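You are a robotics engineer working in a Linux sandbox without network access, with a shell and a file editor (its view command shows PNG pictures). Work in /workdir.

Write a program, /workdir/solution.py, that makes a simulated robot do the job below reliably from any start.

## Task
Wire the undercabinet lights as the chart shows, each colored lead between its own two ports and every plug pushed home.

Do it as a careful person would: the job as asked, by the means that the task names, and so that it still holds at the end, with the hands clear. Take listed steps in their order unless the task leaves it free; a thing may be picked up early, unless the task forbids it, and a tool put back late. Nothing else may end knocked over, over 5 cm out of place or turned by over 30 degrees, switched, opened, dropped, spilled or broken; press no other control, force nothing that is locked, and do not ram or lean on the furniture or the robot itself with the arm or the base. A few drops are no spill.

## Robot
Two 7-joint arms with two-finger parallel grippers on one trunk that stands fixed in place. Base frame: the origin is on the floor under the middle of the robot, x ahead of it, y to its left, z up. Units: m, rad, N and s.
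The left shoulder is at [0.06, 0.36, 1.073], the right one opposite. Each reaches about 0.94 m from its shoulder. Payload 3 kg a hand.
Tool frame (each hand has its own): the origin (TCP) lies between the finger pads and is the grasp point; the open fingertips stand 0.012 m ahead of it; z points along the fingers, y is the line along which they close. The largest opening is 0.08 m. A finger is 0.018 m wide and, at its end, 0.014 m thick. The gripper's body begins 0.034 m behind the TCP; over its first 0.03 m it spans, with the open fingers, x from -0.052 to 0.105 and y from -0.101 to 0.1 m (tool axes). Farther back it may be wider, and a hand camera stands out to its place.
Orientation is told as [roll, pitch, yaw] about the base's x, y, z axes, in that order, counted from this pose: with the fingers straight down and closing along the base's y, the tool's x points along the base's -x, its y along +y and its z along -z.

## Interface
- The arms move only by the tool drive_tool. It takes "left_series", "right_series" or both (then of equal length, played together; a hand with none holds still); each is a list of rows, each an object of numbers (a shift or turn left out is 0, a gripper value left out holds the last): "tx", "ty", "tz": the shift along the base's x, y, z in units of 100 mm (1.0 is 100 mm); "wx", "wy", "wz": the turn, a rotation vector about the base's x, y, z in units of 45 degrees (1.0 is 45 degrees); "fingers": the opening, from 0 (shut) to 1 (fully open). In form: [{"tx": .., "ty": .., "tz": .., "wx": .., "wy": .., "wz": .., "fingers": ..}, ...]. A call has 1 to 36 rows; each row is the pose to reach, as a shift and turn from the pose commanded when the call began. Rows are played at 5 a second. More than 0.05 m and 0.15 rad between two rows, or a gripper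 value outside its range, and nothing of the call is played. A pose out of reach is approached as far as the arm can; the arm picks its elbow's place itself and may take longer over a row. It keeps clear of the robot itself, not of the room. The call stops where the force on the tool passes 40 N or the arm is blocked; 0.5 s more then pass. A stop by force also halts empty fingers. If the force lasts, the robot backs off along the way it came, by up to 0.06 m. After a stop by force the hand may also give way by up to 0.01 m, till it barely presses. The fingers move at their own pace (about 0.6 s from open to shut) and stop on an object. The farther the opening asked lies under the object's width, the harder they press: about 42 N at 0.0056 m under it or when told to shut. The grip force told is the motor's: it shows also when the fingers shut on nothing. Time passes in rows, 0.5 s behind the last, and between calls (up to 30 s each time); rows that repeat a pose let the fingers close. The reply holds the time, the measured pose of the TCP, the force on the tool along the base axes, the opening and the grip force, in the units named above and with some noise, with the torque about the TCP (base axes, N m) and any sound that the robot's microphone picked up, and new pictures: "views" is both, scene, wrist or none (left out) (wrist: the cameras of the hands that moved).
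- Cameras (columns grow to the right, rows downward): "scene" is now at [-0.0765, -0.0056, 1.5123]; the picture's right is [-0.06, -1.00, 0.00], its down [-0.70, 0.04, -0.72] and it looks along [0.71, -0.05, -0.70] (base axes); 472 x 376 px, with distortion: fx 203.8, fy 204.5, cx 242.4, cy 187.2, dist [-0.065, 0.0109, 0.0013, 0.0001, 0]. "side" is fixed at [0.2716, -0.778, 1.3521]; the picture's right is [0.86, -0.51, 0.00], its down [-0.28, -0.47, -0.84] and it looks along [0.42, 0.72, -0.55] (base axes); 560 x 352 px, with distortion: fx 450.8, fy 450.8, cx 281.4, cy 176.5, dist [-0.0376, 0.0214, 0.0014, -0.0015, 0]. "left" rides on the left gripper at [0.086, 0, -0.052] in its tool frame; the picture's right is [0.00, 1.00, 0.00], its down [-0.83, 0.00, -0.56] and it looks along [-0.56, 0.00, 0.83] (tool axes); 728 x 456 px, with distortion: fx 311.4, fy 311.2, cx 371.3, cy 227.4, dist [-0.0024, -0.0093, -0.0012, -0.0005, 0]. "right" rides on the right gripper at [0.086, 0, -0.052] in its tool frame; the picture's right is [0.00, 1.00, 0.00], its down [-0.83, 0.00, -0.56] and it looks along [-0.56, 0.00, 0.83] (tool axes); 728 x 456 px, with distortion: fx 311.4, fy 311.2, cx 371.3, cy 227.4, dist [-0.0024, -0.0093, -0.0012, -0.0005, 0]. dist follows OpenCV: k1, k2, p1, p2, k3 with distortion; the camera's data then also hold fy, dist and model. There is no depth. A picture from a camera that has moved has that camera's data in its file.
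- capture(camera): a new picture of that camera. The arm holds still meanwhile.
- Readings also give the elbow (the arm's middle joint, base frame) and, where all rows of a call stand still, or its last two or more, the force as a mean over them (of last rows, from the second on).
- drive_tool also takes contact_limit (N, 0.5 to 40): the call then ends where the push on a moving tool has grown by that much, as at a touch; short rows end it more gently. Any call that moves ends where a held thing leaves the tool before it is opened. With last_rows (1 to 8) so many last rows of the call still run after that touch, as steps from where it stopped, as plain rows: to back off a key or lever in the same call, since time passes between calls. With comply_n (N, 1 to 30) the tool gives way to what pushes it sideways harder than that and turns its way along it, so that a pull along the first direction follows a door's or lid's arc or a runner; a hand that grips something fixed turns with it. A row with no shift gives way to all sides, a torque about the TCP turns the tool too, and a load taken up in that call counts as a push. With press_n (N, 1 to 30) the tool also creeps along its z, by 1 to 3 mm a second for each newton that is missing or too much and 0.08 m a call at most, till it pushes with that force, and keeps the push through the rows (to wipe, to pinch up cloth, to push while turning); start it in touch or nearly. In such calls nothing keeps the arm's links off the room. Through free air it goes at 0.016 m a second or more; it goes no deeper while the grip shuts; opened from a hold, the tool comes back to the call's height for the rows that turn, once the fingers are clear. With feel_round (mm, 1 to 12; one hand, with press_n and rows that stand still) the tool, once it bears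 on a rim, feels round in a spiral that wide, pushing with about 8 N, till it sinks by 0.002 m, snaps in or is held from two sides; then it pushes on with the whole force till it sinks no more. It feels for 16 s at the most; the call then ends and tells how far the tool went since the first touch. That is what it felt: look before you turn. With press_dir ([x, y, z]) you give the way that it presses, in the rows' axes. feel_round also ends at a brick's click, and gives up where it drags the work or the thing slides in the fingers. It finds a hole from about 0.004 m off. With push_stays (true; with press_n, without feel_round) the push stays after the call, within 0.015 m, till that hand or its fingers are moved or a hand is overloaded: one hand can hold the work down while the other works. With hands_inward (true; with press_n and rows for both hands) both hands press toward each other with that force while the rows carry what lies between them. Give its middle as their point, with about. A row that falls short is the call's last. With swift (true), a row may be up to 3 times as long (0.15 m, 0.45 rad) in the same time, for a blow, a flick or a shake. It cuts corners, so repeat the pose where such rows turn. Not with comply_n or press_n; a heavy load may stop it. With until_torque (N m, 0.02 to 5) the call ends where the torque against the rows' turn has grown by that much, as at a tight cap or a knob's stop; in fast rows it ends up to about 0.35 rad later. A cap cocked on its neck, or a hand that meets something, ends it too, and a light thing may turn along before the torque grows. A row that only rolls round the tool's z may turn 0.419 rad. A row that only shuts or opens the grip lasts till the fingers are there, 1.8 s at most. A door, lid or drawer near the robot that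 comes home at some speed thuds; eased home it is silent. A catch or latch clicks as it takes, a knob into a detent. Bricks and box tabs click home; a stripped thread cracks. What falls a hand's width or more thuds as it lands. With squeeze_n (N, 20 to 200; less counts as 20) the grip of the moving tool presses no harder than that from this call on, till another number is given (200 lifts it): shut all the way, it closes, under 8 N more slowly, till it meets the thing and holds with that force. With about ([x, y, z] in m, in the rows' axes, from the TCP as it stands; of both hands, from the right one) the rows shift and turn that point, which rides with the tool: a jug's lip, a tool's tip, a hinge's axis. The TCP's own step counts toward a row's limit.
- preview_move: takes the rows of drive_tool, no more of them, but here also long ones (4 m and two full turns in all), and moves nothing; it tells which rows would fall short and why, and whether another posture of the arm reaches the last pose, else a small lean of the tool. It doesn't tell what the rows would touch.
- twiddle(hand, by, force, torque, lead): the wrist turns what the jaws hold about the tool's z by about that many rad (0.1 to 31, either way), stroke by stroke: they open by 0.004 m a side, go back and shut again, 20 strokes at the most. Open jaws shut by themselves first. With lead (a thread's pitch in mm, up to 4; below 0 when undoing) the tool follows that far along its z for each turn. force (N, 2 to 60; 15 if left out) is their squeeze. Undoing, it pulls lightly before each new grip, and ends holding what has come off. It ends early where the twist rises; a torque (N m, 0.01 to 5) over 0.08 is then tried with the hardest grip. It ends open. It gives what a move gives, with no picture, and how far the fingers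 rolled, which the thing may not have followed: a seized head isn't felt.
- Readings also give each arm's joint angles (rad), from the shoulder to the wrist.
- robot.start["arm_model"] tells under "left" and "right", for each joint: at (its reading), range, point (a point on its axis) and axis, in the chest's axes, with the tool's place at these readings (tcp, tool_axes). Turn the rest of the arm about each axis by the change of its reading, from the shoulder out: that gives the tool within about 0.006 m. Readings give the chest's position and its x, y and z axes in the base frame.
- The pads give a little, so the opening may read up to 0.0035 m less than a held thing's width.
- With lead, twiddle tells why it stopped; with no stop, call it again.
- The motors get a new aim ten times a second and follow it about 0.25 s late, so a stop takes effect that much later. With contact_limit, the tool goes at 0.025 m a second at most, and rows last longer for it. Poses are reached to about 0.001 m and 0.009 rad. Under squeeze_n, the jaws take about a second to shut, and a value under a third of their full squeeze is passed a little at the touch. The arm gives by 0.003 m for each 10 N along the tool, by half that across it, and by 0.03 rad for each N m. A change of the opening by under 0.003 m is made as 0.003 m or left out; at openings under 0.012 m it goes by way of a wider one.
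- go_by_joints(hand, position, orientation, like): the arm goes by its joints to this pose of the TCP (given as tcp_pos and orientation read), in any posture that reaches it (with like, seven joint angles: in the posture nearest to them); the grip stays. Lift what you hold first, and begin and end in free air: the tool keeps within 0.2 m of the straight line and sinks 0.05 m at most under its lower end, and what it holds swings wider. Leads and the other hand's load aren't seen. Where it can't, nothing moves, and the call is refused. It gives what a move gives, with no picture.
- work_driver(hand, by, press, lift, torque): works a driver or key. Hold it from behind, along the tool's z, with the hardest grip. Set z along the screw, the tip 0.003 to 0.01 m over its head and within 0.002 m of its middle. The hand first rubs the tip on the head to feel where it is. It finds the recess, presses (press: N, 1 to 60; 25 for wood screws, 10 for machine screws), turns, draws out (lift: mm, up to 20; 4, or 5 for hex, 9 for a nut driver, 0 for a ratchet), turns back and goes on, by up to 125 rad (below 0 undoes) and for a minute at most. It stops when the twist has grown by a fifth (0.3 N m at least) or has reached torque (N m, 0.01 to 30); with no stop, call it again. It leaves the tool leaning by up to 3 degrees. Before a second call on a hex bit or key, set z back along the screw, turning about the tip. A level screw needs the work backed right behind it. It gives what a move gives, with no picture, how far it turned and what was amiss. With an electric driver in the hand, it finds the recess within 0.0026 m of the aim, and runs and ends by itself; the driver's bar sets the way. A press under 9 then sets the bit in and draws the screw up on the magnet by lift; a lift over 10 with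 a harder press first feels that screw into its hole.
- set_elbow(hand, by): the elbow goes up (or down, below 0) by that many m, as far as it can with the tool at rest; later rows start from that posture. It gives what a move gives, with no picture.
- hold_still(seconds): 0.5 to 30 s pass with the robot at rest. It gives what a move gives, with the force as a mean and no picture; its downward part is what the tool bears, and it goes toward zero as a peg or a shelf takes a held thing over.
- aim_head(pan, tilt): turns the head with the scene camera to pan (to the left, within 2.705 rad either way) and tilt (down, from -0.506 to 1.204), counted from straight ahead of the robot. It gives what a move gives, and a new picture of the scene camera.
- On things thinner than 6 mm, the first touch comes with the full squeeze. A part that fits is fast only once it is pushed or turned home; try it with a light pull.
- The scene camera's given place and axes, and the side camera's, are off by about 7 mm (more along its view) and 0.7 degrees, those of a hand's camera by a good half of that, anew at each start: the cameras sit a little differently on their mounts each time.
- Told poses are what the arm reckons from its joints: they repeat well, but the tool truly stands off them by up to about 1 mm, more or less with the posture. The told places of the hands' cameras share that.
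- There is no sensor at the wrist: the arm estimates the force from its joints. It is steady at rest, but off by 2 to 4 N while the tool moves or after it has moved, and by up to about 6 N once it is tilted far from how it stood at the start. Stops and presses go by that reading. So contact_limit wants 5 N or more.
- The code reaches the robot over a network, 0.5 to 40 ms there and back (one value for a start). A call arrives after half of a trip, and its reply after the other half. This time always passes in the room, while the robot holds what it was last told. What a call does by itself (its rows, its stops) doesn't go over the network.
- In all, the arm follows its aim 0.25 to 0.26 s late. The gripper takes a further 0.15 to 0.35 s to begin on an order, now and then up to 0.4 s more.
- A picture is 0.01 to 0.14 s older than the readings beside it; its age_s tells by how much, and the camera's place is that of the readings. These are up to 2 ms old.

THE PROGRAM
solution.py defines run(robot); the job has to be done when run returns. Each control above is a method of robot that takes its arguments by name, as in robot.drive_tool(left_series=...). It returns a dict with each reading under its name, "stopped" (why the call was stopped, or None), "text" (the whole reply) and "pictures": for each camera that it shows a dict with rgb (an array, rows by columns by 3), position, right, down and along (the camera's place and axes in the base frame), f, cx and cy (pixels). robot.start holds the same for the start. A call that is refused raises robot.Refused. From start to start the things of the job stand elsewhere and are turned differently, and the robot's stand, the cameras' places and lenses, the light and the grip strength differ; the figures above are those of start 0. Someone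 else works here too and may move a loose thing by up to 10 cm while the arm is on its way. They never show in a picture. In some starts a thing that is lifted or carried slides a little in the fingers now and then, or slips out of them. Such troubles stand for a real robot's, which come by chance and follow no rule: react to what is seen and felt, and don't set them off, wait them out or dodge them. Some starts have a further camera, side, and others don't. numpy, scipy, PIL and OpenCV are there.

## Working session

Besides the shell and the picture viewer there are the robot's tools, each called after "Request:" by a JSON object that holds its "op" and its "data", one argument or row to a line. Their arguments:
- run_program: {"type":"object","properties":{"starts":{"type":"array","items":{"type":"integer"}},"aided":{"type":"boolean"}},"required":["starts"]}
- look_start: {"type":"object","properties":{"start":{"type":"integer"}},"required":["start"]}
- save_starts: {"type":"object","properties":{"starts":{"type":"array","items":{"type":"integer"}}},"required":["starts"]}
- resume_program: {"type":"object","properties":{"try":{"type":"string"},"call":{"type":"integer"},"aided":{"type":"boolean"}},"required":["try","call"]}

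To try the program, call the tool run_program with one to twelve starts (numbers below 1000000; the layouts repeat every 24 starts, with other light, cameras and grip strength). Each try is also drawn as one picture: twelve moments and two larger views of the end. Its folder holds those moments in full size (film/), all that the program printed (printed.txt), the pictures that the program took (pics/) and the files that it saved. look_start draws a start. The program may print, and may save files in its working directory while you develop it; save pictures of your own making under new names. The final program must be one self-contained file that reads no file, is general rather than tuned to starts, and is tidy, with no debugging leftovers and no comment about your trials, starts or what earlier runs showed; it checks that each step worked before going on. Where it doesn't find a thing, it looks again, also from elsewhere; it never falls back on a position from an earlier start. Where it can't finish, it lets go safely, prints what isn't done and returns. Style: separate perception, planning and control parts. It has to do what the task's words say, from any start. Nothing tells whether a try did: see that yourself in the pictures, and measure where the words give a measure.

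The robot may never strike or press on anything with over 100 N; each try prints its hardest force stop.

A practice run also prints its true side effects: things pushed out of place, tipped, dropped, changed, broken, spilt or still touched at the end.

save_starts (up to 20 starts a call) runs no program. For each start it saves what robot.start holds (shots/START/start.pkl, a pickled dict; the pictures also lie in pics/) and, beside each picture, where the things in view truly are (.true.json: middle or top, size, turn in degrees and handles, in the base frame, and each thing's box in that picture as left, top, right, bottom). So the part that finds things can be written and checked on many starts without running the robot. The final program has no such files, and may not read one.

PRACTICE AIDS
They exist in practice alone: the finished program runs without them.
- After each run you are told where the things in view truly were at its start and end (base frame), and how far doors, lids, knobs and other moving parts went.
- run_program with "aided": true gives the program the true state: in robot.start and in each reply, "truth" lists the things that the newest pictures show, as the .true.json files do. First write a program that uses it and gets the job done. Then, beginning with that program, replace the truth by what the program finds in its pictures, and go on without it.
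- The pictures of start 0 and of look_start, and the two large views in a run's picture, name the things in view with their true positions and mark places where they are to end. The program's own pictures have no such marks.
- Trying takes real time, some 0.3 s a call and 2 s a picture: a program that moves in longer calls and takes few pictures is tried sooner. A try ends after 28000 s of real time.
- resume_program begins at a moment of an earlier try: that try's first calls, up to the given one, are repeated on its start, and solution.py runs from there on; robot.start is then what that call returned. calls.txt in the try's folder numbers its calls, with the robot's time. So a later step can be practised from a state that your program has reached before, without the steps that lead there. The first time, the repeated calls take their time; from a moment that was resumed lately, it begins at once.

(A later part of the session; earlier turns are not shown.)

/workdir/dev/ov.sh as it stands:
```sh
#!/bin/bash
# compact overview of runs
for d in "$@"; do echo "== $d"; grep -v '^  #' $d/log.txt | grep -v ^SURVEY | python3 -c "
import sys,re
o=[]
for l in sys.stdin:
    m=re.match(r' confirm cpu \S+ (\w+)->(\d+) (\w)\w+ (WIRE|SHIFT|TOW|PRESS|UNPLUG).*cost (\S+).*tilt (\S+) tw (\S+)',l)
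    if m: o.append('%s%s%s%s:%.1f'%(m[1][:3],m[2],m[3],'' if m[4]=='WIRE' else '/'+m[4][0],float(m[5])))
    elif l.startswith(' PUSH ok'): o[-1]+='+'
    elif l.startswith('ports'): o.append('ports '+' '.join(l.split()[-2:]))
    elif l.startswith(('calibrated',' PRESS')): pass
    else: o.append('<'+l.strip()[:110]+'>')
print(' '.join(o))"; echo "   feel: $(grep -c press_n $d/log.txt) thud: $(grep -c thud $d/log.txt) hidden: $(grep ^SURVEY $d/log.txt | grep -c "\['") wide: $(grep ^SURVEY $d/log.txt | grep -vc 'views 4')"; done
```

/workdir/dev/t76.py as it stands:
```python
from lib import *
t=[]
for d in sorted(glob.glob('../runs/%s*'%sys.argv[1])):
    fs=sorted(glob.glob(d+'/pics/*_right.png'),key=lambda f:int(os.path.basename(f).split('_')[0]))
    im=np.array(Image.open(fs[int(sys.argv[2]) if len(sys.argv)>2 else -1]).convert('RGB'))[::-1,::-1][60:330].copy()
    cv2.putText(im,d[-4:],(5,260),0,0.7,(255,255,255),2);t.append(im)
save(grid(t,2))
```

Request:
{"op": "run_program", "data": {
  "starts": [6015,7008,7010,7013,7017,7018,7020,7021,7028,7031]
}}

```text
start 6015: the program ran to its end; ended at 488 s after 219 calls; force stops 3, the hardest at 40 N; side effects: none; picture: runs/029_start6015/film.png
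truly, at the start (base frame, m): yellow lead middle [0.601, 0.376, 0.743]; yellow plug middle [0.699, 0.381, 0.747], turned -104.0 degrees; yellow plug middle [0.686, 0.326, 0.747], turned -104.0 degrees; red lead middle [0.636, 0.227, 0.743]; red plug middle [0.733, 0.25, 0.747], turned -93.0 degrees; red plug middle [0.73, 0.194, 0.747], turned -93.0 degrees; blue lead middle [0.545, 0.003, 0.742]; blue plug middle [0.624, 0.063, 0.747], turned -69.0 degrees; blue plug middle [0.644, 0.011, 0.747], turned -69.0 degrees; black lead middle [0.608, -0.06, 0.743]; black plug middle [0.71, -0.053, 0.747], turned -115.0 degrees; black plug middle [0.686, -0.104, 0.747], turned -115.0 degrees; white lead middle [0.66, -0.191, 0.743]; white plug middle [0.754, -0.157, 0.747], turned -86.0 degrees; white plug middle [0.757, -0.213, 0.747], turned -87.0 degrees; green lead middle [0.566, -0.346, 0.743]
truly, at the end (base frame, m): yellow lead middle [0.693, 0.201, 0.757]; yellow plug middle [0.785, 0.255, 0.774], turned -90.0 degrees; yellow plug middle [0.786, 0.145, 0.775], turned -90.0 degrees; red lead middle [0.694, 0.257, 0.756]; red plug middle [0.785, 0.325, 0.774], turned -90.0 degrees; red plug middle [0.786, 0.19, 0.775], turned -90.0 degrees; blue lead middle [0.693, -0.038, 0.756]; blue plug middle [0.785, 0.022, 0.774], turned -89.0 degrees; blue plug middle [0.786, -0.098, 0.775], turned -90.0 degrees; black lead middle [0.697, 0.011, 0.759]; black plug middle [0.786, 0.1, 0.775], turned -90.0 degrees; black plug middle [0.785, -0.053, 0.774], turned -91.0 degrees; white lead middle [0.757, -0.242, 0.761]; white plug middle [0.786, -0.189, 0.775], turned -90.0 degrees; white plug middle [0.786, -0.264, 0.775], turned -165.0 degrees; green lead middle [0.704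, -0.249, 0.759]
All plugs are home.

start 7008: the program ran to its end; ended at 568 s after 250 calls; force stops 2, the hardest at 52 N; side effects: none; picture: runs/029_start7008/film.png
truly, at the start (base frame, m): yellow lead middle [0.532, 0.249, 0.74]; yellow plug middle [0.628, 0.227, 0.747], turned -119.0 degrees; yellow plug middle [0.601, 0.179, 0.747], turned -119.0 degrees; red lead middle [0.562, 0.1, 0.742]; red plug middle [0.658, 0.126, 0.747], turned -91.0 degrees; red plug middle [0.657, 0.07, 0.747], turned -91.0 degrees; blue lead middle [0.663, -0.023, 0.743]; blue plug middle [0.752, 0.021, 0.747], turned -80.0 degrees; blue plug middle [0.762, -0.034, 0.747], turned -80.0 degrees; black lead middle [0.659, -0.168, 0.743]; black plug middle [0.743, -0.116, 0.747], turned -74.0 degrees; black plug middle [0.758, -0.17, 0.747], turned -74.0 degrees; white lead middle [0.688, -0.334, 0.743]; white plug middle [0.75, -0.252, 0.747], turned -58.0 degrees; white plug middle [0.779, -0.299, 0.747], turned -58.0 degrees; green lead middle [0.534, -0.31, 0.741]
truly, at the end (base frame, m): yellow lead middle [0.705, 0.107, 0.764]; yellow plug middle [0.786, 0.045, 0.775], turned -90.0 degrees; yellow plug middle [0.786, 0.155, 0.775], turned -90.0 degrees; red lead middle [0.693, 0.159, 0.76]; red plug middle [0.786, 0.225, 0.775], turned -90.0 degrees; red plug middle [0.786, 0.09, 0.775], turned -90.0 degrees; blue lead middle [0.693, -0.138, 0.757]; blue plug middle [0.786, -0.078, 0.775], turned -90.0 degrees; blue plug middle [0.786, -0.199, 0.775], turned -90.0 degrees; black lead middle [0.695, -0.079, 0.759]; black plug middle [0.786, 0.0, 0.776], turned -90.0 degrees; black plug middle [0.786, -0.154, 0.775], turned -90.0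 degrees; white lead middle [0.691, -0.334, 0.757]; white plug middle [0.786, -0.289, 0.775], turned -90.0 degrees; white plug middle [0.785, -0.364, 0.775], turned -91.0 degrees; green lead middle [0.726, -0.349, 0.769]
All plugs are home. On the way: the plug did not go into its port (1), the plug is stuck in a port (1), the plug is harder to take than it seemed (1), something was heard to fall (1).

start 7010: the program ran to its end; ended at 600 s after 267 calls; force stops 1, the hardest at 44 N; side effects: none; picture: runs/029_start7010/film.png
truly, at the start (base frame, m): yellow lead middle [0.606, 0.381, 0.743]; yellow plug middle [0.703, 0.395, 0.747], turned -98.0 degrees; yellow plug middle [0.695, 0.339, 0.747], turned -98.0 degrees; red lead middle [0.65, 0.297, 0.743]; red plug middle [0.753, 0.286, 0.747], turned -126.0 degrees; red plug middle [0.721, 0.241, 0.747], turned -126.0 degrees; blue lead middle [0.55, 0.104, 0.742]; blue plug middle [0.646, 0.131, 0.747], turned -91.0 degrees; blue plug middle [0.645, 0.075, 0.747], turned -91.0 degrees; black lead middle [0.624, -0.024, 0.743]; black plug middle [0.707, 0.03, 0.747], turned -73.0 degrees; black plug middle [0.723, -0.024, 0.747], turned -73.0 degrees; white lead middle [0.585, -0.122, 0.743]; white plug middle [0.679, -0.091, 0.747], turned -89.0 degrees; white plug middle [0.681, -0.147, 0.747], turned -89.0 degrees; green lead middle [0.575, -0.28, 0.743]
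truly, at the end (base frame, m): yellow lead middle [0.694, 0.25, 0.756]; yellow plug middle [0.786, 0.304, 0.775], turned -88.0 degrees; yellow plug middle [0.786, 0.195, 0.775], turned -90.0 degrees; red lead middle [0.754, 0.272, 0.793]; red plug middle [0.786, 0.374, 0.775], turned -89.0 degrees; red plug middle [0.786, 0.24, 0.775], turned -90.0 degrees; blue lead middle [0.693, 0.012, 0.757]; blue plug middle [0.786, 0.072, 0.775], turned -90.0 degrees; blue plug middle [0.786, -0.049, 0.775], turned -91.0 degrees; black lead middle [0.695, 0.071, 0.758]; black plug middle [0.786, 0.149, 0.775], turned -89.0 degrees; black plug middle [0.786, -0.004, 0.775], turned -90.0 degrees; white lead middle [0.692, -0.175, 0.764]; white plug middle [0.786, -0.139, 0.775], turned -90.0 degrees; white plug middle [0.785, -0.214, 0.774], turned -166.0 degrees; green lead middle [0.704, -0.199, 0.761]
All plugs are home.

start 7013: the program ran to its end; ended at 517 s after 231 calls; force stops 0; side effects: none; picture: runs/029_start7013/film.png
truly, at the start (base frame, m): yellow lead middle [0.55, 0.417, 0.742]; yellow plug middle [0.648, 0.404, 0.747], turned -113.0 degrees; yellow plug middle [0.626, 0.353, 0.747], turned -113.0 degrees; red lead middle [0.6, 0.262, 0.743]; red plug middle [0.692, 0.296, 0.747], turned -85.0 degrees; red plug middle [0.697, 0.241, 0.747], turned -88.0 degrees; blue lead middle [0.639, 0.168, 0.743]; blue plug middle [0.736, 0.145, 0.747], turned -120.0 degrees; blue plug middle [0.708, 0.097, 0.747], turned -120.0 degrees; black lead middle [0.633, -0.04, 0.743]; black plug middle [0.724, 0.001, 0.747], turned -82.0 degrees; black plug middle [0.732, -0.054, 0.747], turned -82.0 degrees; white lead middle [0.628,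 -0.206, 0.744]; white plug middle [0.71, -0.147, 0.747], turned -73.0 degrees; white plug middle [0.725, -0.201, 0.748], turned -69.0 degrees; green lead middle [0.65, -0.295, 0.745]
truly, at the end (base frame, m): yellow lead middle [0.693, 0.25, 0.758]; yellow plug middle [0.786, 0.305, 0.775], turned -90.0 degrees; yellow plug middle [0.786, 0.195, 0.775], turned -90.0 degrees; red lead middle [0.694, 0.307, 0.757]; red plug middle [0.786, 0.375, 0.775], turned -90.0 degrees; red plug middle [0.786, 0.24, 0.775], turned -90.0 degrees; blue lead middle [0.694, 0.025, 0.759]; blue plug middle [0.786, 0.072, 0.775], turned -90.0 degrees; blue plug middle [0.786, -0.049, 0.775], turned -91.0 degrees; black lead middle [0.703, 0.05, 0.761]; black plug middle [0.786, 0.15, 0.775], turned -90.0 degrees; black plug middle [0.786, -0.004, 0.775], turned -90.0 degrees; white lead middle [0.716, -0.135, 0.756]; white plug middle [0.786, -0.139, 0.775], turned -90.0 degrees; white plug middle [0.785, -0.214, 0.774], turned -90.0 degrees; green lead middle [0.725, -0.186, 0.77]
All plugs are home.

start 7017: the program ran to its end; ended at 498 s after 218 calls; force stops 0; side effects: none; picture: runs/029_start7017/film.png
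truly, at the start (base frame, m): yellow lead middle [0.66, 0.278, 0.743]; yellow plug middle [0.757, 0.298, 0.747], turned -94.0 degrees; yellow plug middle [0.753, 0.242, 0.747], turned -94.0 degrees; red lead middle [0.551, 0.007, 0.742]; red plug middle [0.648, 0.029, 0.747], turned -94.0 degrees; red plug middle [0.645, -0.028, 0.748], turned -95.0 degrees; blue lead middle [0.642, -0.029, 0.744]; blue plug middle [0.744, 0.002, 0.747], turned -112.0 degrees; blue plug middle [0.723, -0.05, 0.747], turned -112.0 degrees; black lead middle [0.63, -0.219, 0.743]; black plug middle [0.72, -0.175, 0.747], turned -82.0 degrees; black plug middle [0.728, -0.231, 0.747], turned -80.0 degrees; white lead middle [0.625, -0.289, 0.744]; white plug middle [0.718, -0.266, 0.747], turned -95.0 degrees; white plug middle [0.723, -0.322, 0.747], turned -93.0 degrees; green lead middle [0.533, -0.332, 0.741]
truly, at the end (base frame, m): yellow lead middle [0.693, 0.1, 0.756]; yellow plug middle [0.785, 0.155, 0.774], turned -90.0 degrees; yellow plug middle [0.786, 0.045, 0.775], turned -90.0 degrees; red lead middle [0.694, 0.155, 0.758]; red plug middle [0.786, 0.225, 0.775], turned -90.0 degrees; red plug middle [0.786, 0.09, 0.775], turned -90.0 degrees; blue lead middle [0.697, -0.161, 0.758]; blue plug middle [0.786, -0.078, 0.775], turned -90.0 degrees; blue plug middle [0.786, -0.198, 0.775], turned -90.0 degrees; black lead middle [0.697, -0.08, 0.758]; black plug middle [0.786, 0.0, 0.775], turned -90.0 degrees; black plug middle [0.786, -0.153, 0.775], turned -90.0 degrees; white lead middle [0.694, -0.322, 0.758]; white plug middle [0.786, -0.288, 0.775], turned -90.0 degrees; white plug middle [0.785, -0.364, 0.776], turned -90.0 degrees; green lead middle [0.727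, -0.349, 0.768]
All plugs are home.

start 7018: the program ran to its end; ended at 624 s after 285 calls; force stops 0; side effects: none; picture: runs/029_start7018/film.png
truly, at the start (base frame, m): yellow lead middle [0.641, 0.447, 0.743]; yellow plug middle [0.733, 0.411, 0.747], turned -128.0 degrees; yellow plug middle [0.699, 0.367, 0.747], turned -128.0 degrees; red lead middle [0.675, 0.164, 0.743]; red plug middle [0.746, 0.233, 0.747], turned -62.0 degrees; red plug middle [0.772, 0.184, 0.747], turned -62.0 degrees; blue lead middle [0.621, 0.079, 0.744]; blue plug middle [0.694, 0.151, 0.748], turned -59.0 degrees; blue plug middle [0.715, 0.099, 0.747], turned -61.0 degrees; black lead middle [0.622, 0.008, 0.745]; black plug middle [0.721, -0.008, 0.747], turned -114.0 degrees; black plug middle [0.696, -0.056, 0.747], turned -115.0 degrees; white lead middle [0.613, -0.127, 0.743]; white plug middle [0.71, -0.115, 0.747], turned -97.0 degrees; white plug middle [0.704, -0.17, 0.747], turned -102.0 degrees; green lead middle [0.572, -0.221, 0.743]
truly, at the end (base frame, m): yellow lead middle [0.697, 0.252, 0.758]; yellow plug middle [0.786, 0.305, 0.775], turned -90.0 degrees; yellow plug middle [0.786, 0.195, 0.775], turned -90.0 degrees; red lead middle [0.694, 0.304, 0.759]; red plug middle [0.786, 0.375, 0.775], turned -90.0 degrees; red plug middle [0.786, 0.24, 0.775], turned -90.0 degrees; blue lead middle [0.698, 0.03, 0.761]; blue plug middle [0.786, 0.072, 0.775], turned -90.0 degrees; blue plug middle [0.786, -0.049, 0.775], turned -90.0 degrees; black lead middle [0.698, 0.062, 0.757]; black plug middle [0.786, 0.15, 0.775], turned -90.0 degrees; black plug middle [0.786, -0.004, 0.775], turned -90.0 degrees; white lead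 middle [0.692, -0.175, 0.757]; white plug middle [0.786, -0.139, 0.775], turned -90.0 degrees; white plug middle [0.786, -0.214, 0.775], turned -90.0 degrees; green lead middle [0.703, -0.199, 0.763]
All plugs are home. On the way: the fingers do not hold the plug (1), something was heard to fall (1).

start 7020: the program ran to its end; ended at 516 s after 225 calls; force stops 0; side effects: none; picture: runs/029_start7020/film.png
truly, at the start (base frame, m): yellow lead middle [0.594, 0.098, 0.743]; yellow plug middle [0.662, 0.17, 0.747], turned -59.0 degrees; yellow plug middle [0.69, 0.122, 0.747], turned -59.0 degrees; red lead middle [0.655, 0.009, 0.744]; red plug middle [0.727, 0.071, 0.747], turned -71.0 degrees; red plug middle [0.758, 0.02, 0.747], turned -67.0 degrees; blue lead middle [0.655, -0.019, 0.744]; blue plug middle [0.747, -0.066, 0.747], turned -131.0 degrees; blue plug middle [0.704, -0.101, 0.747], turned -130.0 degrees; black lead middle [0.641, -0.265, 0.743]; black plug middle [0.725, -0.21, 0.747], turned -72.0 degrees; black plug middle [0.742, -0.268, 0.747], turned -76.0 degrees; white lead middle [0.624, -0.361, 0.744]; white plug middle [0.738, -0.36, 0.747], turned -98.0 degrees; white plug middle [0.694, -0.392, 0.748], turned -90.0 degrees; green lead middle [0.609, -0.447, 0.744]
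truly, at the end (base frame, m): yellow lead middle [0.693, 0.053, 0.757]; yellow plug middle [0.786, 0.105, 0.775], turned -90.0 degrees; yellow plug middle [0.786, -0.005, 0.775], turned -90.0 degrees; red lead middle [0.694, 0.102, 0.759]; red plug middle [0.786, 0.175, 0.775], turned -90.0 degrees; red plug middle [0.786, 0.04, 0.775], turned -90.0 degrees; blue lead middle [0.694, -0.187, 0.757]; blue plug middle [0.786, -0.128, 0.775], turned -90.0 degrees; blue plug middle [0.786, -0.249, 0.775], turned -90.0 degrees; black lead middle [0.695, -0.127, 0.757]; black plug middle [0.786, -0.051, 0.775], turned -89.0 degrees; black plug middle [0.786, -0.204, 0.775], turned -91.0 degrees; white lead middle [0.692, -0.379, 0.758]; white plug middle [0.786, -0.339, 0.775], turned -90.0 degrees; white plug middle [0.786, -0.414, 0.775], turned -90.0 degrees; green lead middle [0.703, -0.397, 0.763]
All plugs are home.

start 7021: the program ran to its end; ended at 824 s after 352 calls; force stops 2, the hardest at 44 N; side effects: none; picture: runs/029_start7021/film.png
truly, at the start (base frame, m): yellow lead middle [0.606, 0.21, 0.744]; yellow plug middle [0.69, 0.279, 0.747], turned -61.0 degrees; yellow plug middle [0.695, 0.22, 0.747], turned -63.0 degrees; red lead middle [0.671, 0.182, 0.749]; red plug middle [0.721, 0.115, 0.748], turned 49.0 degrees; red plug middle [0.693, 0.093, 0.747], turned 3.0 degrees; blue lead middle [0.558, -0.063, 0.742]; blue plug middle [0.648, -0.019, 0.747], turned -80.0 degrees; blue plug middle [0.657, -0.075, 0.747], turned -80.0 degrees; black lead middle [0.644, -0.129, 0.743]; black plug middle [0.734, -0.087, 0.747], turned -83.0 degrees; black plug middle [0.742, -0.142, 0.747], turned -83.0 degrees; white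 lead middle [0.661, -0.306, 0.743]; white plug middle [0.735, -0.239, 0.747], turned -64.0 degrees; white plug middle [0.759, -0.29, 0.747], turned -64.0 degrees; green lead middle [0.684, -0.423, 0.743]
truly, at the end (base frame, m): yellow lead middle [0.693, 0.108, 0.757]; yellow plug middle [0.786, 0.155, 0.775], turned -90.0 degrees; yellow plug middle [0.785, 0.045, 0.776], turned -90.0 degrees; red lead middle [0.693, 0.158, 0.759]; red plug middle [0.786, 0.225, 0.775], turned -90.0 degrees; red plug middle [0.786, 0.09, 0.775], turned -90.0 degrees; blue lead middle [0.702, -0.115, 0.766]; blue plug middle [0.786, -0.078, 0.775], turned -159.0 degrees; blue plug middle [0.786, -0.198, 0.775], turned -91.0 degrees; black lead middle [0.699, -0.085, 0.758]; black plug middle [0.786, 0.0, 0.775], turned -89.0 degrees; black plug middle [0.786, -0.153, 0.775], turned -90.0 degrees; white lead middle [0.692, -0.321, 0.757]; white plug middle [0.786, -0.288, 0.775], turned -90.0 degrees; white plug middle [0.785, -0.364, 0.774], turned -91.0 degrees; green lead middle [0.716, -0.33, 0.76]
All plugs are home. On the way: the plug is harder to take than it seemed (2), the plug did not go into its port (1), the plug is stuck in a port (1), the fingers do not hold the plug (1).

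start 7028: the program ran to its end; ended at 452 s after 207 calls; force stops 0; side effects: none; picture: runs/029_start7028/film.png
truly, at the start (base frame, m): yellow lead middle [0.675, 0.249, 0.743]; yellow plug middle [0.76, 0.299, 0.747], turned -76.0 degrees; yellow plug middle [0.773, 0.245, 0.747], turned -76.0 degrees; red lead middle [0.537, 0.088, 0.741]; red plug middle [0.623, 0.138, 0.747], turned -77.0 degrees; red plug middle [0.636, 0.083, 0.747], turned -77.0 degrees; blue lead middle [0.547, -0.021, 0.742]; blue plug middle [0.638, 0.016, 0.747], turned -84.0 degrees; blue plug middle [0.644, -0.039, 0.747], turned -84.0 degrees; black lead middle [0.674, -0.141, 0.743]; black plug middle [0.746, -0.08, 0.747], turned -64.0 degrees; black plug middle [0.771, -0.13, 0.747], turned -64.0 degrees; white lead middle [0.59, -0.191, 0.743]; white plug middle [0.688, -0.206, 0.747], turned -116.0 degrees; white plug middle [0.664, -0.257, 0.747], turned -116.0 degrees; green lead middle [0.609, -0.296, 0.743]
truly, at the end (base frame, m): yellow lead middle [0.693, 0.15, 0.757]; yellow plug middle [0.786, 0.205, 0.775], turned -90.0 degrees; yellow plug middle [0.786, 0.095, 0.775], turned -91.0 degrees; red lead middle [0.723, 0.208, 0.788]; red plug middle [0.786, 0.14, 0.775], turned -90.0 degrees; red plug middle [0.786, 0.275, 0.775], turned -90.0 degrees; blue lead middle [0.693, -0.087, 0.757]; blue plug middle [0.786, -0.028, 0.775], turned -91.0 degrees; blue plug middle [0.786, -0.149, 0.775], turned -90.0 degrees; black lead middle [0.698, -0.031, 0.757]; black plug middle [0.786, 0.05, 0.775], turned -90.0 degrees; black plug middle [0.786, -0.104, 0.775], turned -90.0 degrees; white lead middle [0.693, -0.282, 0.758]; white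 plug middle [0.786, -0.239, 0.775], turned -90.0 degrees; white plug middle [0.786, -0.314, 0.775], turned -90.0 degrees; green lead middle [0.705, -0.299, 0.757]
All plugs are home.

start 7031: the program ran to its end; ended at 507 s after 225 calls; force stops 0; side effects: none; picture: runs/029_start7031/film.png
truly, at the start (base frame, m): yellow lead middle [0.599, 0.23, 0.744]; yellow plug middle [0.684, 0.281, 0.747], turned -75.0 degrees; yellow plug middle [0.698, 0.226, 0.747], turned -76.0 degrees; red lead middle [0.598, 0.138, 0.745]; red plug middle [0.693, 0.162, 0.747], turned -92.0 degrees; red plug middle [0.694, 0.106, 0.747], turned -92.0 degrees; blue lead middle [0.639, 0.009, 0.743]; blue plug middle [0.738, 0.003, 0.747], turned -110.0 degrees; blue plug middle [0.72, -0.05, 0.747], turned -110.0 degrees; black lead middle [0.652, -0.142, 0.743]; black plug middle [0.735, -0.117, 0.747], turned -70.0 degrees; black plug middle [0.755, -0.17, 0.747], turned -70.0 degrees; white lead middle [0.593, -0.206, 0.743]; white plug middle [0.69, -0.187, 0.747], turned -95.0 degrees; white plug middle [0.685, -0.243, 0.747], turned -95.0 degrees; green lead middle [0.617, -0.396, 0.743]
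truly, at the end (base frame, m): yellow lead middle [0.694, 0.156, 0.758]; yellow plug middle [0.786, 0.205, 0.775], turned -90.0 degrees; yellow plug middle [0.786, 0.095, 0.775], turned -90.0 degrees; red lead middle [0.695, 0.206, 0.757]; red plug middle [0.786, 0.275, 0.776], turned -90.0 degrees; red plug middle [0.786, 0.14, 0.775], turned -90.0 degrees; blue lead middle [0.693, -0.089, 0.757]; blue plug middle [0.786, -0.028, 0.775], turned -90.0 degrees; blue plug middle [0.786, -0.149, 0.775], turned -90.0 degrees; black lead middle [0.699, -0.008, 0.759]; black plug middle [0.786, 0.05, 0.775], turned -90.0 degrees; black plug middle [0.786, -0.104, 0.775], turned -90.0 degrees; white lead middle [0.692, -0.278, 0.757]; white plug middle [0.786, -0.239, 0.775], turned -90.0 degrees; white plug middle [0.786, -0.314, 0.775], turned -90.0 degrees; green lead middle [0.703, -0.3, 0.763]
All plugs are home.
```

```bash
cd /workdir/dev; ls; cat build.sh; ./ov.sh ../runs/029* 2>&1 | tail -60
```

```text
build.sh
cal007.pkl
drag.pkl
e1.py
e2.py
e3.py
e4.py
e5.py
ed.py
exp.py
explore_base.py
force.py
geo.py
kin.py
lib.py
mkresume.py
mont.py
ov.sh
pr.sh
pushes.py
replay.py
resume.py
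seq.py
short.py
solution_025.py
src
src_008
src_009
src_011
src_013
src_015
src_016
src_018
src_020
src_021
src_023
src_025
t1.py
t10.py
t11.py
t12.py
t13.py
t14.py
t15.py
t16.py
t17.py
t18.py
t19.py
t2.py
t20.py
t21.py
t22.py
t23.py
t24.py
t25.py
t26.py
t27.py
t28.py
t29.py
t3.py
t30.py
t31.py
t32.py
t33.py
t34.py
t35.py
t36.py
t37.py
t38.py
t39.py
t4.py
t40.py
t41.py
t42.py
t43.py
t44.py
t45.py
t46.py
t47.py
t48.py
t49.py
t5.py
t50.py
t51.py
t52.py
t6.py
t60.py
t61.py
t62.py
t63.py
t64.py
t65.py
t66.py
t67.py
t68.py
t69.py
t7.py
t70.py
t71.py
t72.py
t73.py
t74.py
t75.py
t76.py
t77.py
t78.py
t8.py
t9.py
t_cal.py
tail.py
tops.py
#!/bin/bash
cd /workdir
if [ "$1" = final ]; then cat dev/src/*.py > solution.py; else cat dev/src/*.py dev/tail.py $2 > solution.py; fi
python3 -m py_compile solution.py && wc -l solution.py; rm -rf __pycache__
== ../runs/029_start6015
ports 0.0335 ryrykbkbgwwg gre11r:0.3+ red2l:0.4+ yel3l:0.4+ yel1l:0.5+ red0l/S:6.4 red0l:0.4+ whi9r:0.4+ gre8r:0.4+ whi10r/S:3.1 whi10r/S:2.9 <SLIP 6> whi10r:0.3+ <AFRESH> bla6r:0.5+ blu7r:0.8 <PIN -1.8>+ blu5l:0.5+ bla4l:0.4 <SLIP 9>+ <INSPECT [0.3, -1.3, -2.3, -2.0, -2.8, -0.3, -2.0, 1.5, 1.8, 1.8, 2.3, 2.5]> <END 488.1>
   feel: 0 thud: 0 hidden: 0 wide: 0
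== ../runs/029_start7008
ports 0.0345 ryrykbkbgwwg yel1l/S:2.3 gre11r:0.4 <SLIP 13>+ red0l:0.3+ red2l:0.4 <PUSH FAILED [-16.6, 194.3, 34.3] h0 r-2> <STUCK> <!! set_down Setback the plug is stuck in a port> red2l:0.4 <PIN 2.3>+ bla6r:0.4+ blu7r:0.5+ blu5r:1.0 <PIN -4.3>+ <AFRESH> bla4r:1.1 <PIN -5.7>+ yel3l:0.4+ yel1l/S:6.0 <SLIP 30> yel1l/S:3.6 yel1l:2.5+ <!! confirm Setback the plug is harder to take than it seemed> whi10r:1.0 <PIN -3.8>+ <AFRESH> whi9r:0.4+ gre8r:0.6+ <INSPECT [0.0, -0.3, 0.3, 0.5, -2.3, 0.3, -5.3, -0.3, 0.0, -0.8, 0.3, 0.3]> <END 568.3>
   feel: 3 thud: 1 hidden: 0 wide: 0
== ../runs/029_start7010
ports 0.0345 ryrykbkbgwwg gre11r:0.3+ whi10r/S:2.2 whi9r:0.3+ gre8r/S:2.8 gre8r:1.7+ <AFRESH> whi10r/T:6.9 whi10r/S:4.2 whi10r:1.4 <PIN 1.7>+ <AFRESH> bla6r:0.6+ blu7r:0.5+ blu5l:0.4+ bla4l:0.9+ red0l:0.8+ red2l:0.5+ yel3l/S:3.6 yel1l:1.6+ yel3l:0.4 <PIN 2.2>+ <CREPT y 0.198 by 0.8> red2l/P:0.4 <CREPT y 0.263 by 0.8> yel1l/P:0.6 <INSPECT [0.1, -0.9, -1.6, 0.4, -1.1, 0.1, -1.4, 0.1, 0.1, -0.4, 1.1, -0.1]> <END 600.1>
   feel: 2 thud: 0 hidden: 0 wide: 0
== ../runs/029_start7013
ports 0.0345 ryrykbkbgwwg red0l:0.3+ red2l:0.3+ gre11r:0.3+ yel3l:0.3+ yel1l/S:3.5 yel1l:0.3+ whi9r:0.3+ whi10r:0.6 <PIN 1.7>+ blu5l/S:2.5 gre8r/S:4.5 gre8r:2.0 <SLIP 14> <PIN 4.7>+ <AFRESH> blu7l/S:2.5 bla4l:0.3+ bla6r:1.0+ blu7r:0.5+ blu5l:0.4 <SLIP 4>+ <INSPECT [-0.4, 1.4, -0.1, 0.1, -0.1, -0.1, -3.9, 1.4, 1.4, 0.9, 2.1, -0.1]> <END 517.4>
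   feel: 0 thud: 0 hidden: 0 wide: 0
== ../runs/029_start7017
ports 0.0345 ryrykbkbgwwg blu7r:0.3+ yel3l:0.5+ yel1l:1.2 <PIN 2.3>+ <AFRESH> red0l:0.5+ gre11r:1.1+ red2l/S:4.1 red2l:0.4 <PIN 2.0>+ blu5r:0.6+ bla4r:2.4+ bla6r/S:3.6 bla6r:0.4+ whi9r:0.3+ gre8r:0.3+ whi10r/S:3.4 whi10r:0.4+ <INSPECT [0.5, 0.0, -1.3, 0.8, -1.0, -1.0, -5.3, 0.3, 0.8, 0.0, 0.0, -1.8]> <END 497.6>
   feel: 0 thud: 0 hidden: 0 wide: 0
== ../runs/029_start7018
ports 0.0345 ryrykbkbgwwg whi9r:0.3+ gre8r:0.3+ gre11r:0.3+ whi10r:0.3+ red0l:0.4+ yel3l/S:2.6 <SLIP 15> red2l:1.0+ bla4l:0.3+ bla6r:0.6+ blu7r:0.6+ blu5l/S:4.8 blu5l/S:3.6 yel3l:0.3+ blu5l/S:3.1 yel1l/S:7.7 <!! take Setback the fingers do not hold the plug> yel1l/S:3.8 yel1l:0.4+ yel3l/U:11.7 blu5l:2.5 <PIN 4.3>+ <AFRESH> yel3l:0.3+ <CREPT y -0.101 by 0.8> blu7r/P:0.5 <INSPECT [-0.4, -1.9, -0.1, 0.4, -0.9, 0.6, -4.1, 0.6, 0.6, 0.1, 0.6, -0.1]> <END 623.9>
   feel: 0 thud: 1 hidden: 0 wide: 0
== ../runs/029_start7020
ports 0.0348 ryrykbkbgwwg bla4r:0.5+ bla6r:1.2+ blu7r:0.3+ whi9r:0.3+ gre11r:0.3+ red2l:1.5+ yel3l:0.6+ yel1l:0.3+ blu5r/T:8.1 blu5r:0.3+ red0l:0.3+ whi10r/T:8.6 gre8r/T:7.0 gre8r:3.7+ whi10r:1.0+ <CREPT y 0.187 by 0.8> red2l/P:0.5 <INSPECT [0.8, -1.0, -0.8, 2.0, -0.5, 0.3, -3.8, 1.3, 1.5, -0.3, 1.5, -0.3]> <END 516.1>
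   feel: 0 thud: 0 hidden: 0 wide: 0
== ../runs/029_start7021
ports 0.0345 ryrykbkbgwwg whi9r/S:2.4 bla4r:0.6+ bla6r:0.4+ gre8r:0.6+ gre11r:1.1 <PIN -4.8>+ blu7r/S:3.0 <!! confirm Setback the plug is harder to take than it seemed> blu5r/S:3.0 whi10r:0.7 <PIN 2.5> <PUSH FAILED [-17.6, -255.7, 36.0] h-1 r-2> <STUCK> <!! set_down Setback the plug is stuck in a port> whi9r:0.3+ whi10r:0.5 <PIN 3.1>+ <AFRESH> blu7r:0.3+ blu5r/S:2.8 blu5r/S:3.7 <!! take Setback the fingers do not hold the plug> <!! confirm Setback the plug is harder to take than it seemed> blu5r/T:6.6 gre8r/U:11.8 blu5r/T:6.2 blu5r:3.1+ <AFRESH> yel3l/S:3.0 yel1l:0.3+ red0l:0.6+ red2l/S:2.7 yel3l/S:3.3 yel3l:0.5 <PIN -1.5>+ red2l:0.5+ gre8r:1.3 <SLIP 7> <PIN 2.0>+ <INSPECT [0.1, 0.4, -0.1, 0.4, -1.4, -1.4, -4.6, 0.6, -0.1, 0.4, 1.1, -1.4]> <END 824.1>
   feel: 2 thud: 0 hidden: 0 wide: 0
== ../runs/029_start7028
ports 0.0345 ryrykbkbgwwg gre8r:0.3+ gre11r:0.3+ whi10r:0.4 <SLIP 19>+ yel3l:0.9 <PIN -3.6>+ yel1l:1.3+ <AFRESH> red0l:0.3+ red2l:0.6 <SLIP 12>+ bla6r:1.1+ whi9r/S:3.7 whi9r:0.3 <PIN -9.7>+ <AFRESH> blu7r:2.6+ blu5r:0.5+ <AFRESH> bla4l:2.1+ <INSPECT [0.5, 1.0, -0.8, 1.0, -1.0, -1.0, -4.0, 0.8, 0.8, 0.5, -0.5, -2.5]> <END 451.6>
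   feel: 1 thud: 0 hidden: 0 wide: 0
== ../runs/029_start7031
ports 0.0343 ryrykbkbgwwg whi10r:0.3+ gre11r:0.3+ red2l:0.4+ bla4r:0.8+ whi9r:0.3+ bla6r:0.4+ gre8r:0.7+ blu7r/S:4.2 blu7r:0.3+ blu5r:0.5+ yel1l:0.3+ yel3l/S:10.2 yel3l:0.4+ red0l/S:6.8 red0l/S:3.6 red0l:0.3+ <INSPECT [0.1, 0.4, -1.6, 0.4, -1.6, 0.1, -5.4, 0.1, -0.1, -0.6, 0.1, -1.9]> <END 507.4>
   feel: 0 thud: 0 hidden: 0 wide: 0
```

```bash
cd /workdir/dev; python t76.py 029; ./build.sh final; awk 'length>120' ../solution.py | wc -l; grep -n -i -E "debug|dev|trial|start [0-9]|open\(|pickle|imwrite|truth" ../solution.py | head -20
```

```text
1971 solution.py
0
9:(zero at the devices' fronts), y to the left along the row, z up from the bench top.
38:DEVICE_TOP = 0.074
39:BENCH_DEPTH = 0.245  # from the devices to the front edge
325:    """The bench frame, from the height of the top and from points along the devices' fronts."""
328:        raise Trouble("the row of devices was not found")
333:        raise Trouble("the row of devices was not found")
364:    """How much each place on the devices' fronts looks like a round dark hole."""
482:    """Where the picture has the free bench top, in front of the devices, for a background."""
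756:    """Whether the cord of another, brightly coloured lead comes out from between this plug and its device."""
830:    trials, gaps = np.arange(-0.004, 0.0125, 0.00025), []
832:        places = home_pose(mouth).p - np.outer(trials, (1.0, 0.0, 0.0))
835:        gaps.append(trials[np.argmax(contrast)])
850:        """How far the patch seems to have moved away from the devices in a new round of the same views."""
861:    """How a plug and the device's front above it looked when the plug had just gone home."""
919:    """The cost of the hand coming too near the devices, the bench top or its front edge."""
923:    room = np.maximum(-points[..., 0], points[..., 2] - DEVICE_TOP).min(1)
1636:        """Draw the plug back this far along the bench, but not toward the devices."""
1642:        """If the pin is at the devices, draw the plug straight back; return whether it is free."""
1732:        """Follow the pull of a taut cord a little way, but not toward the devices if they are near."""
1805:        """Look around from high above for the bench and the row of devices, then feel for the top."""
```

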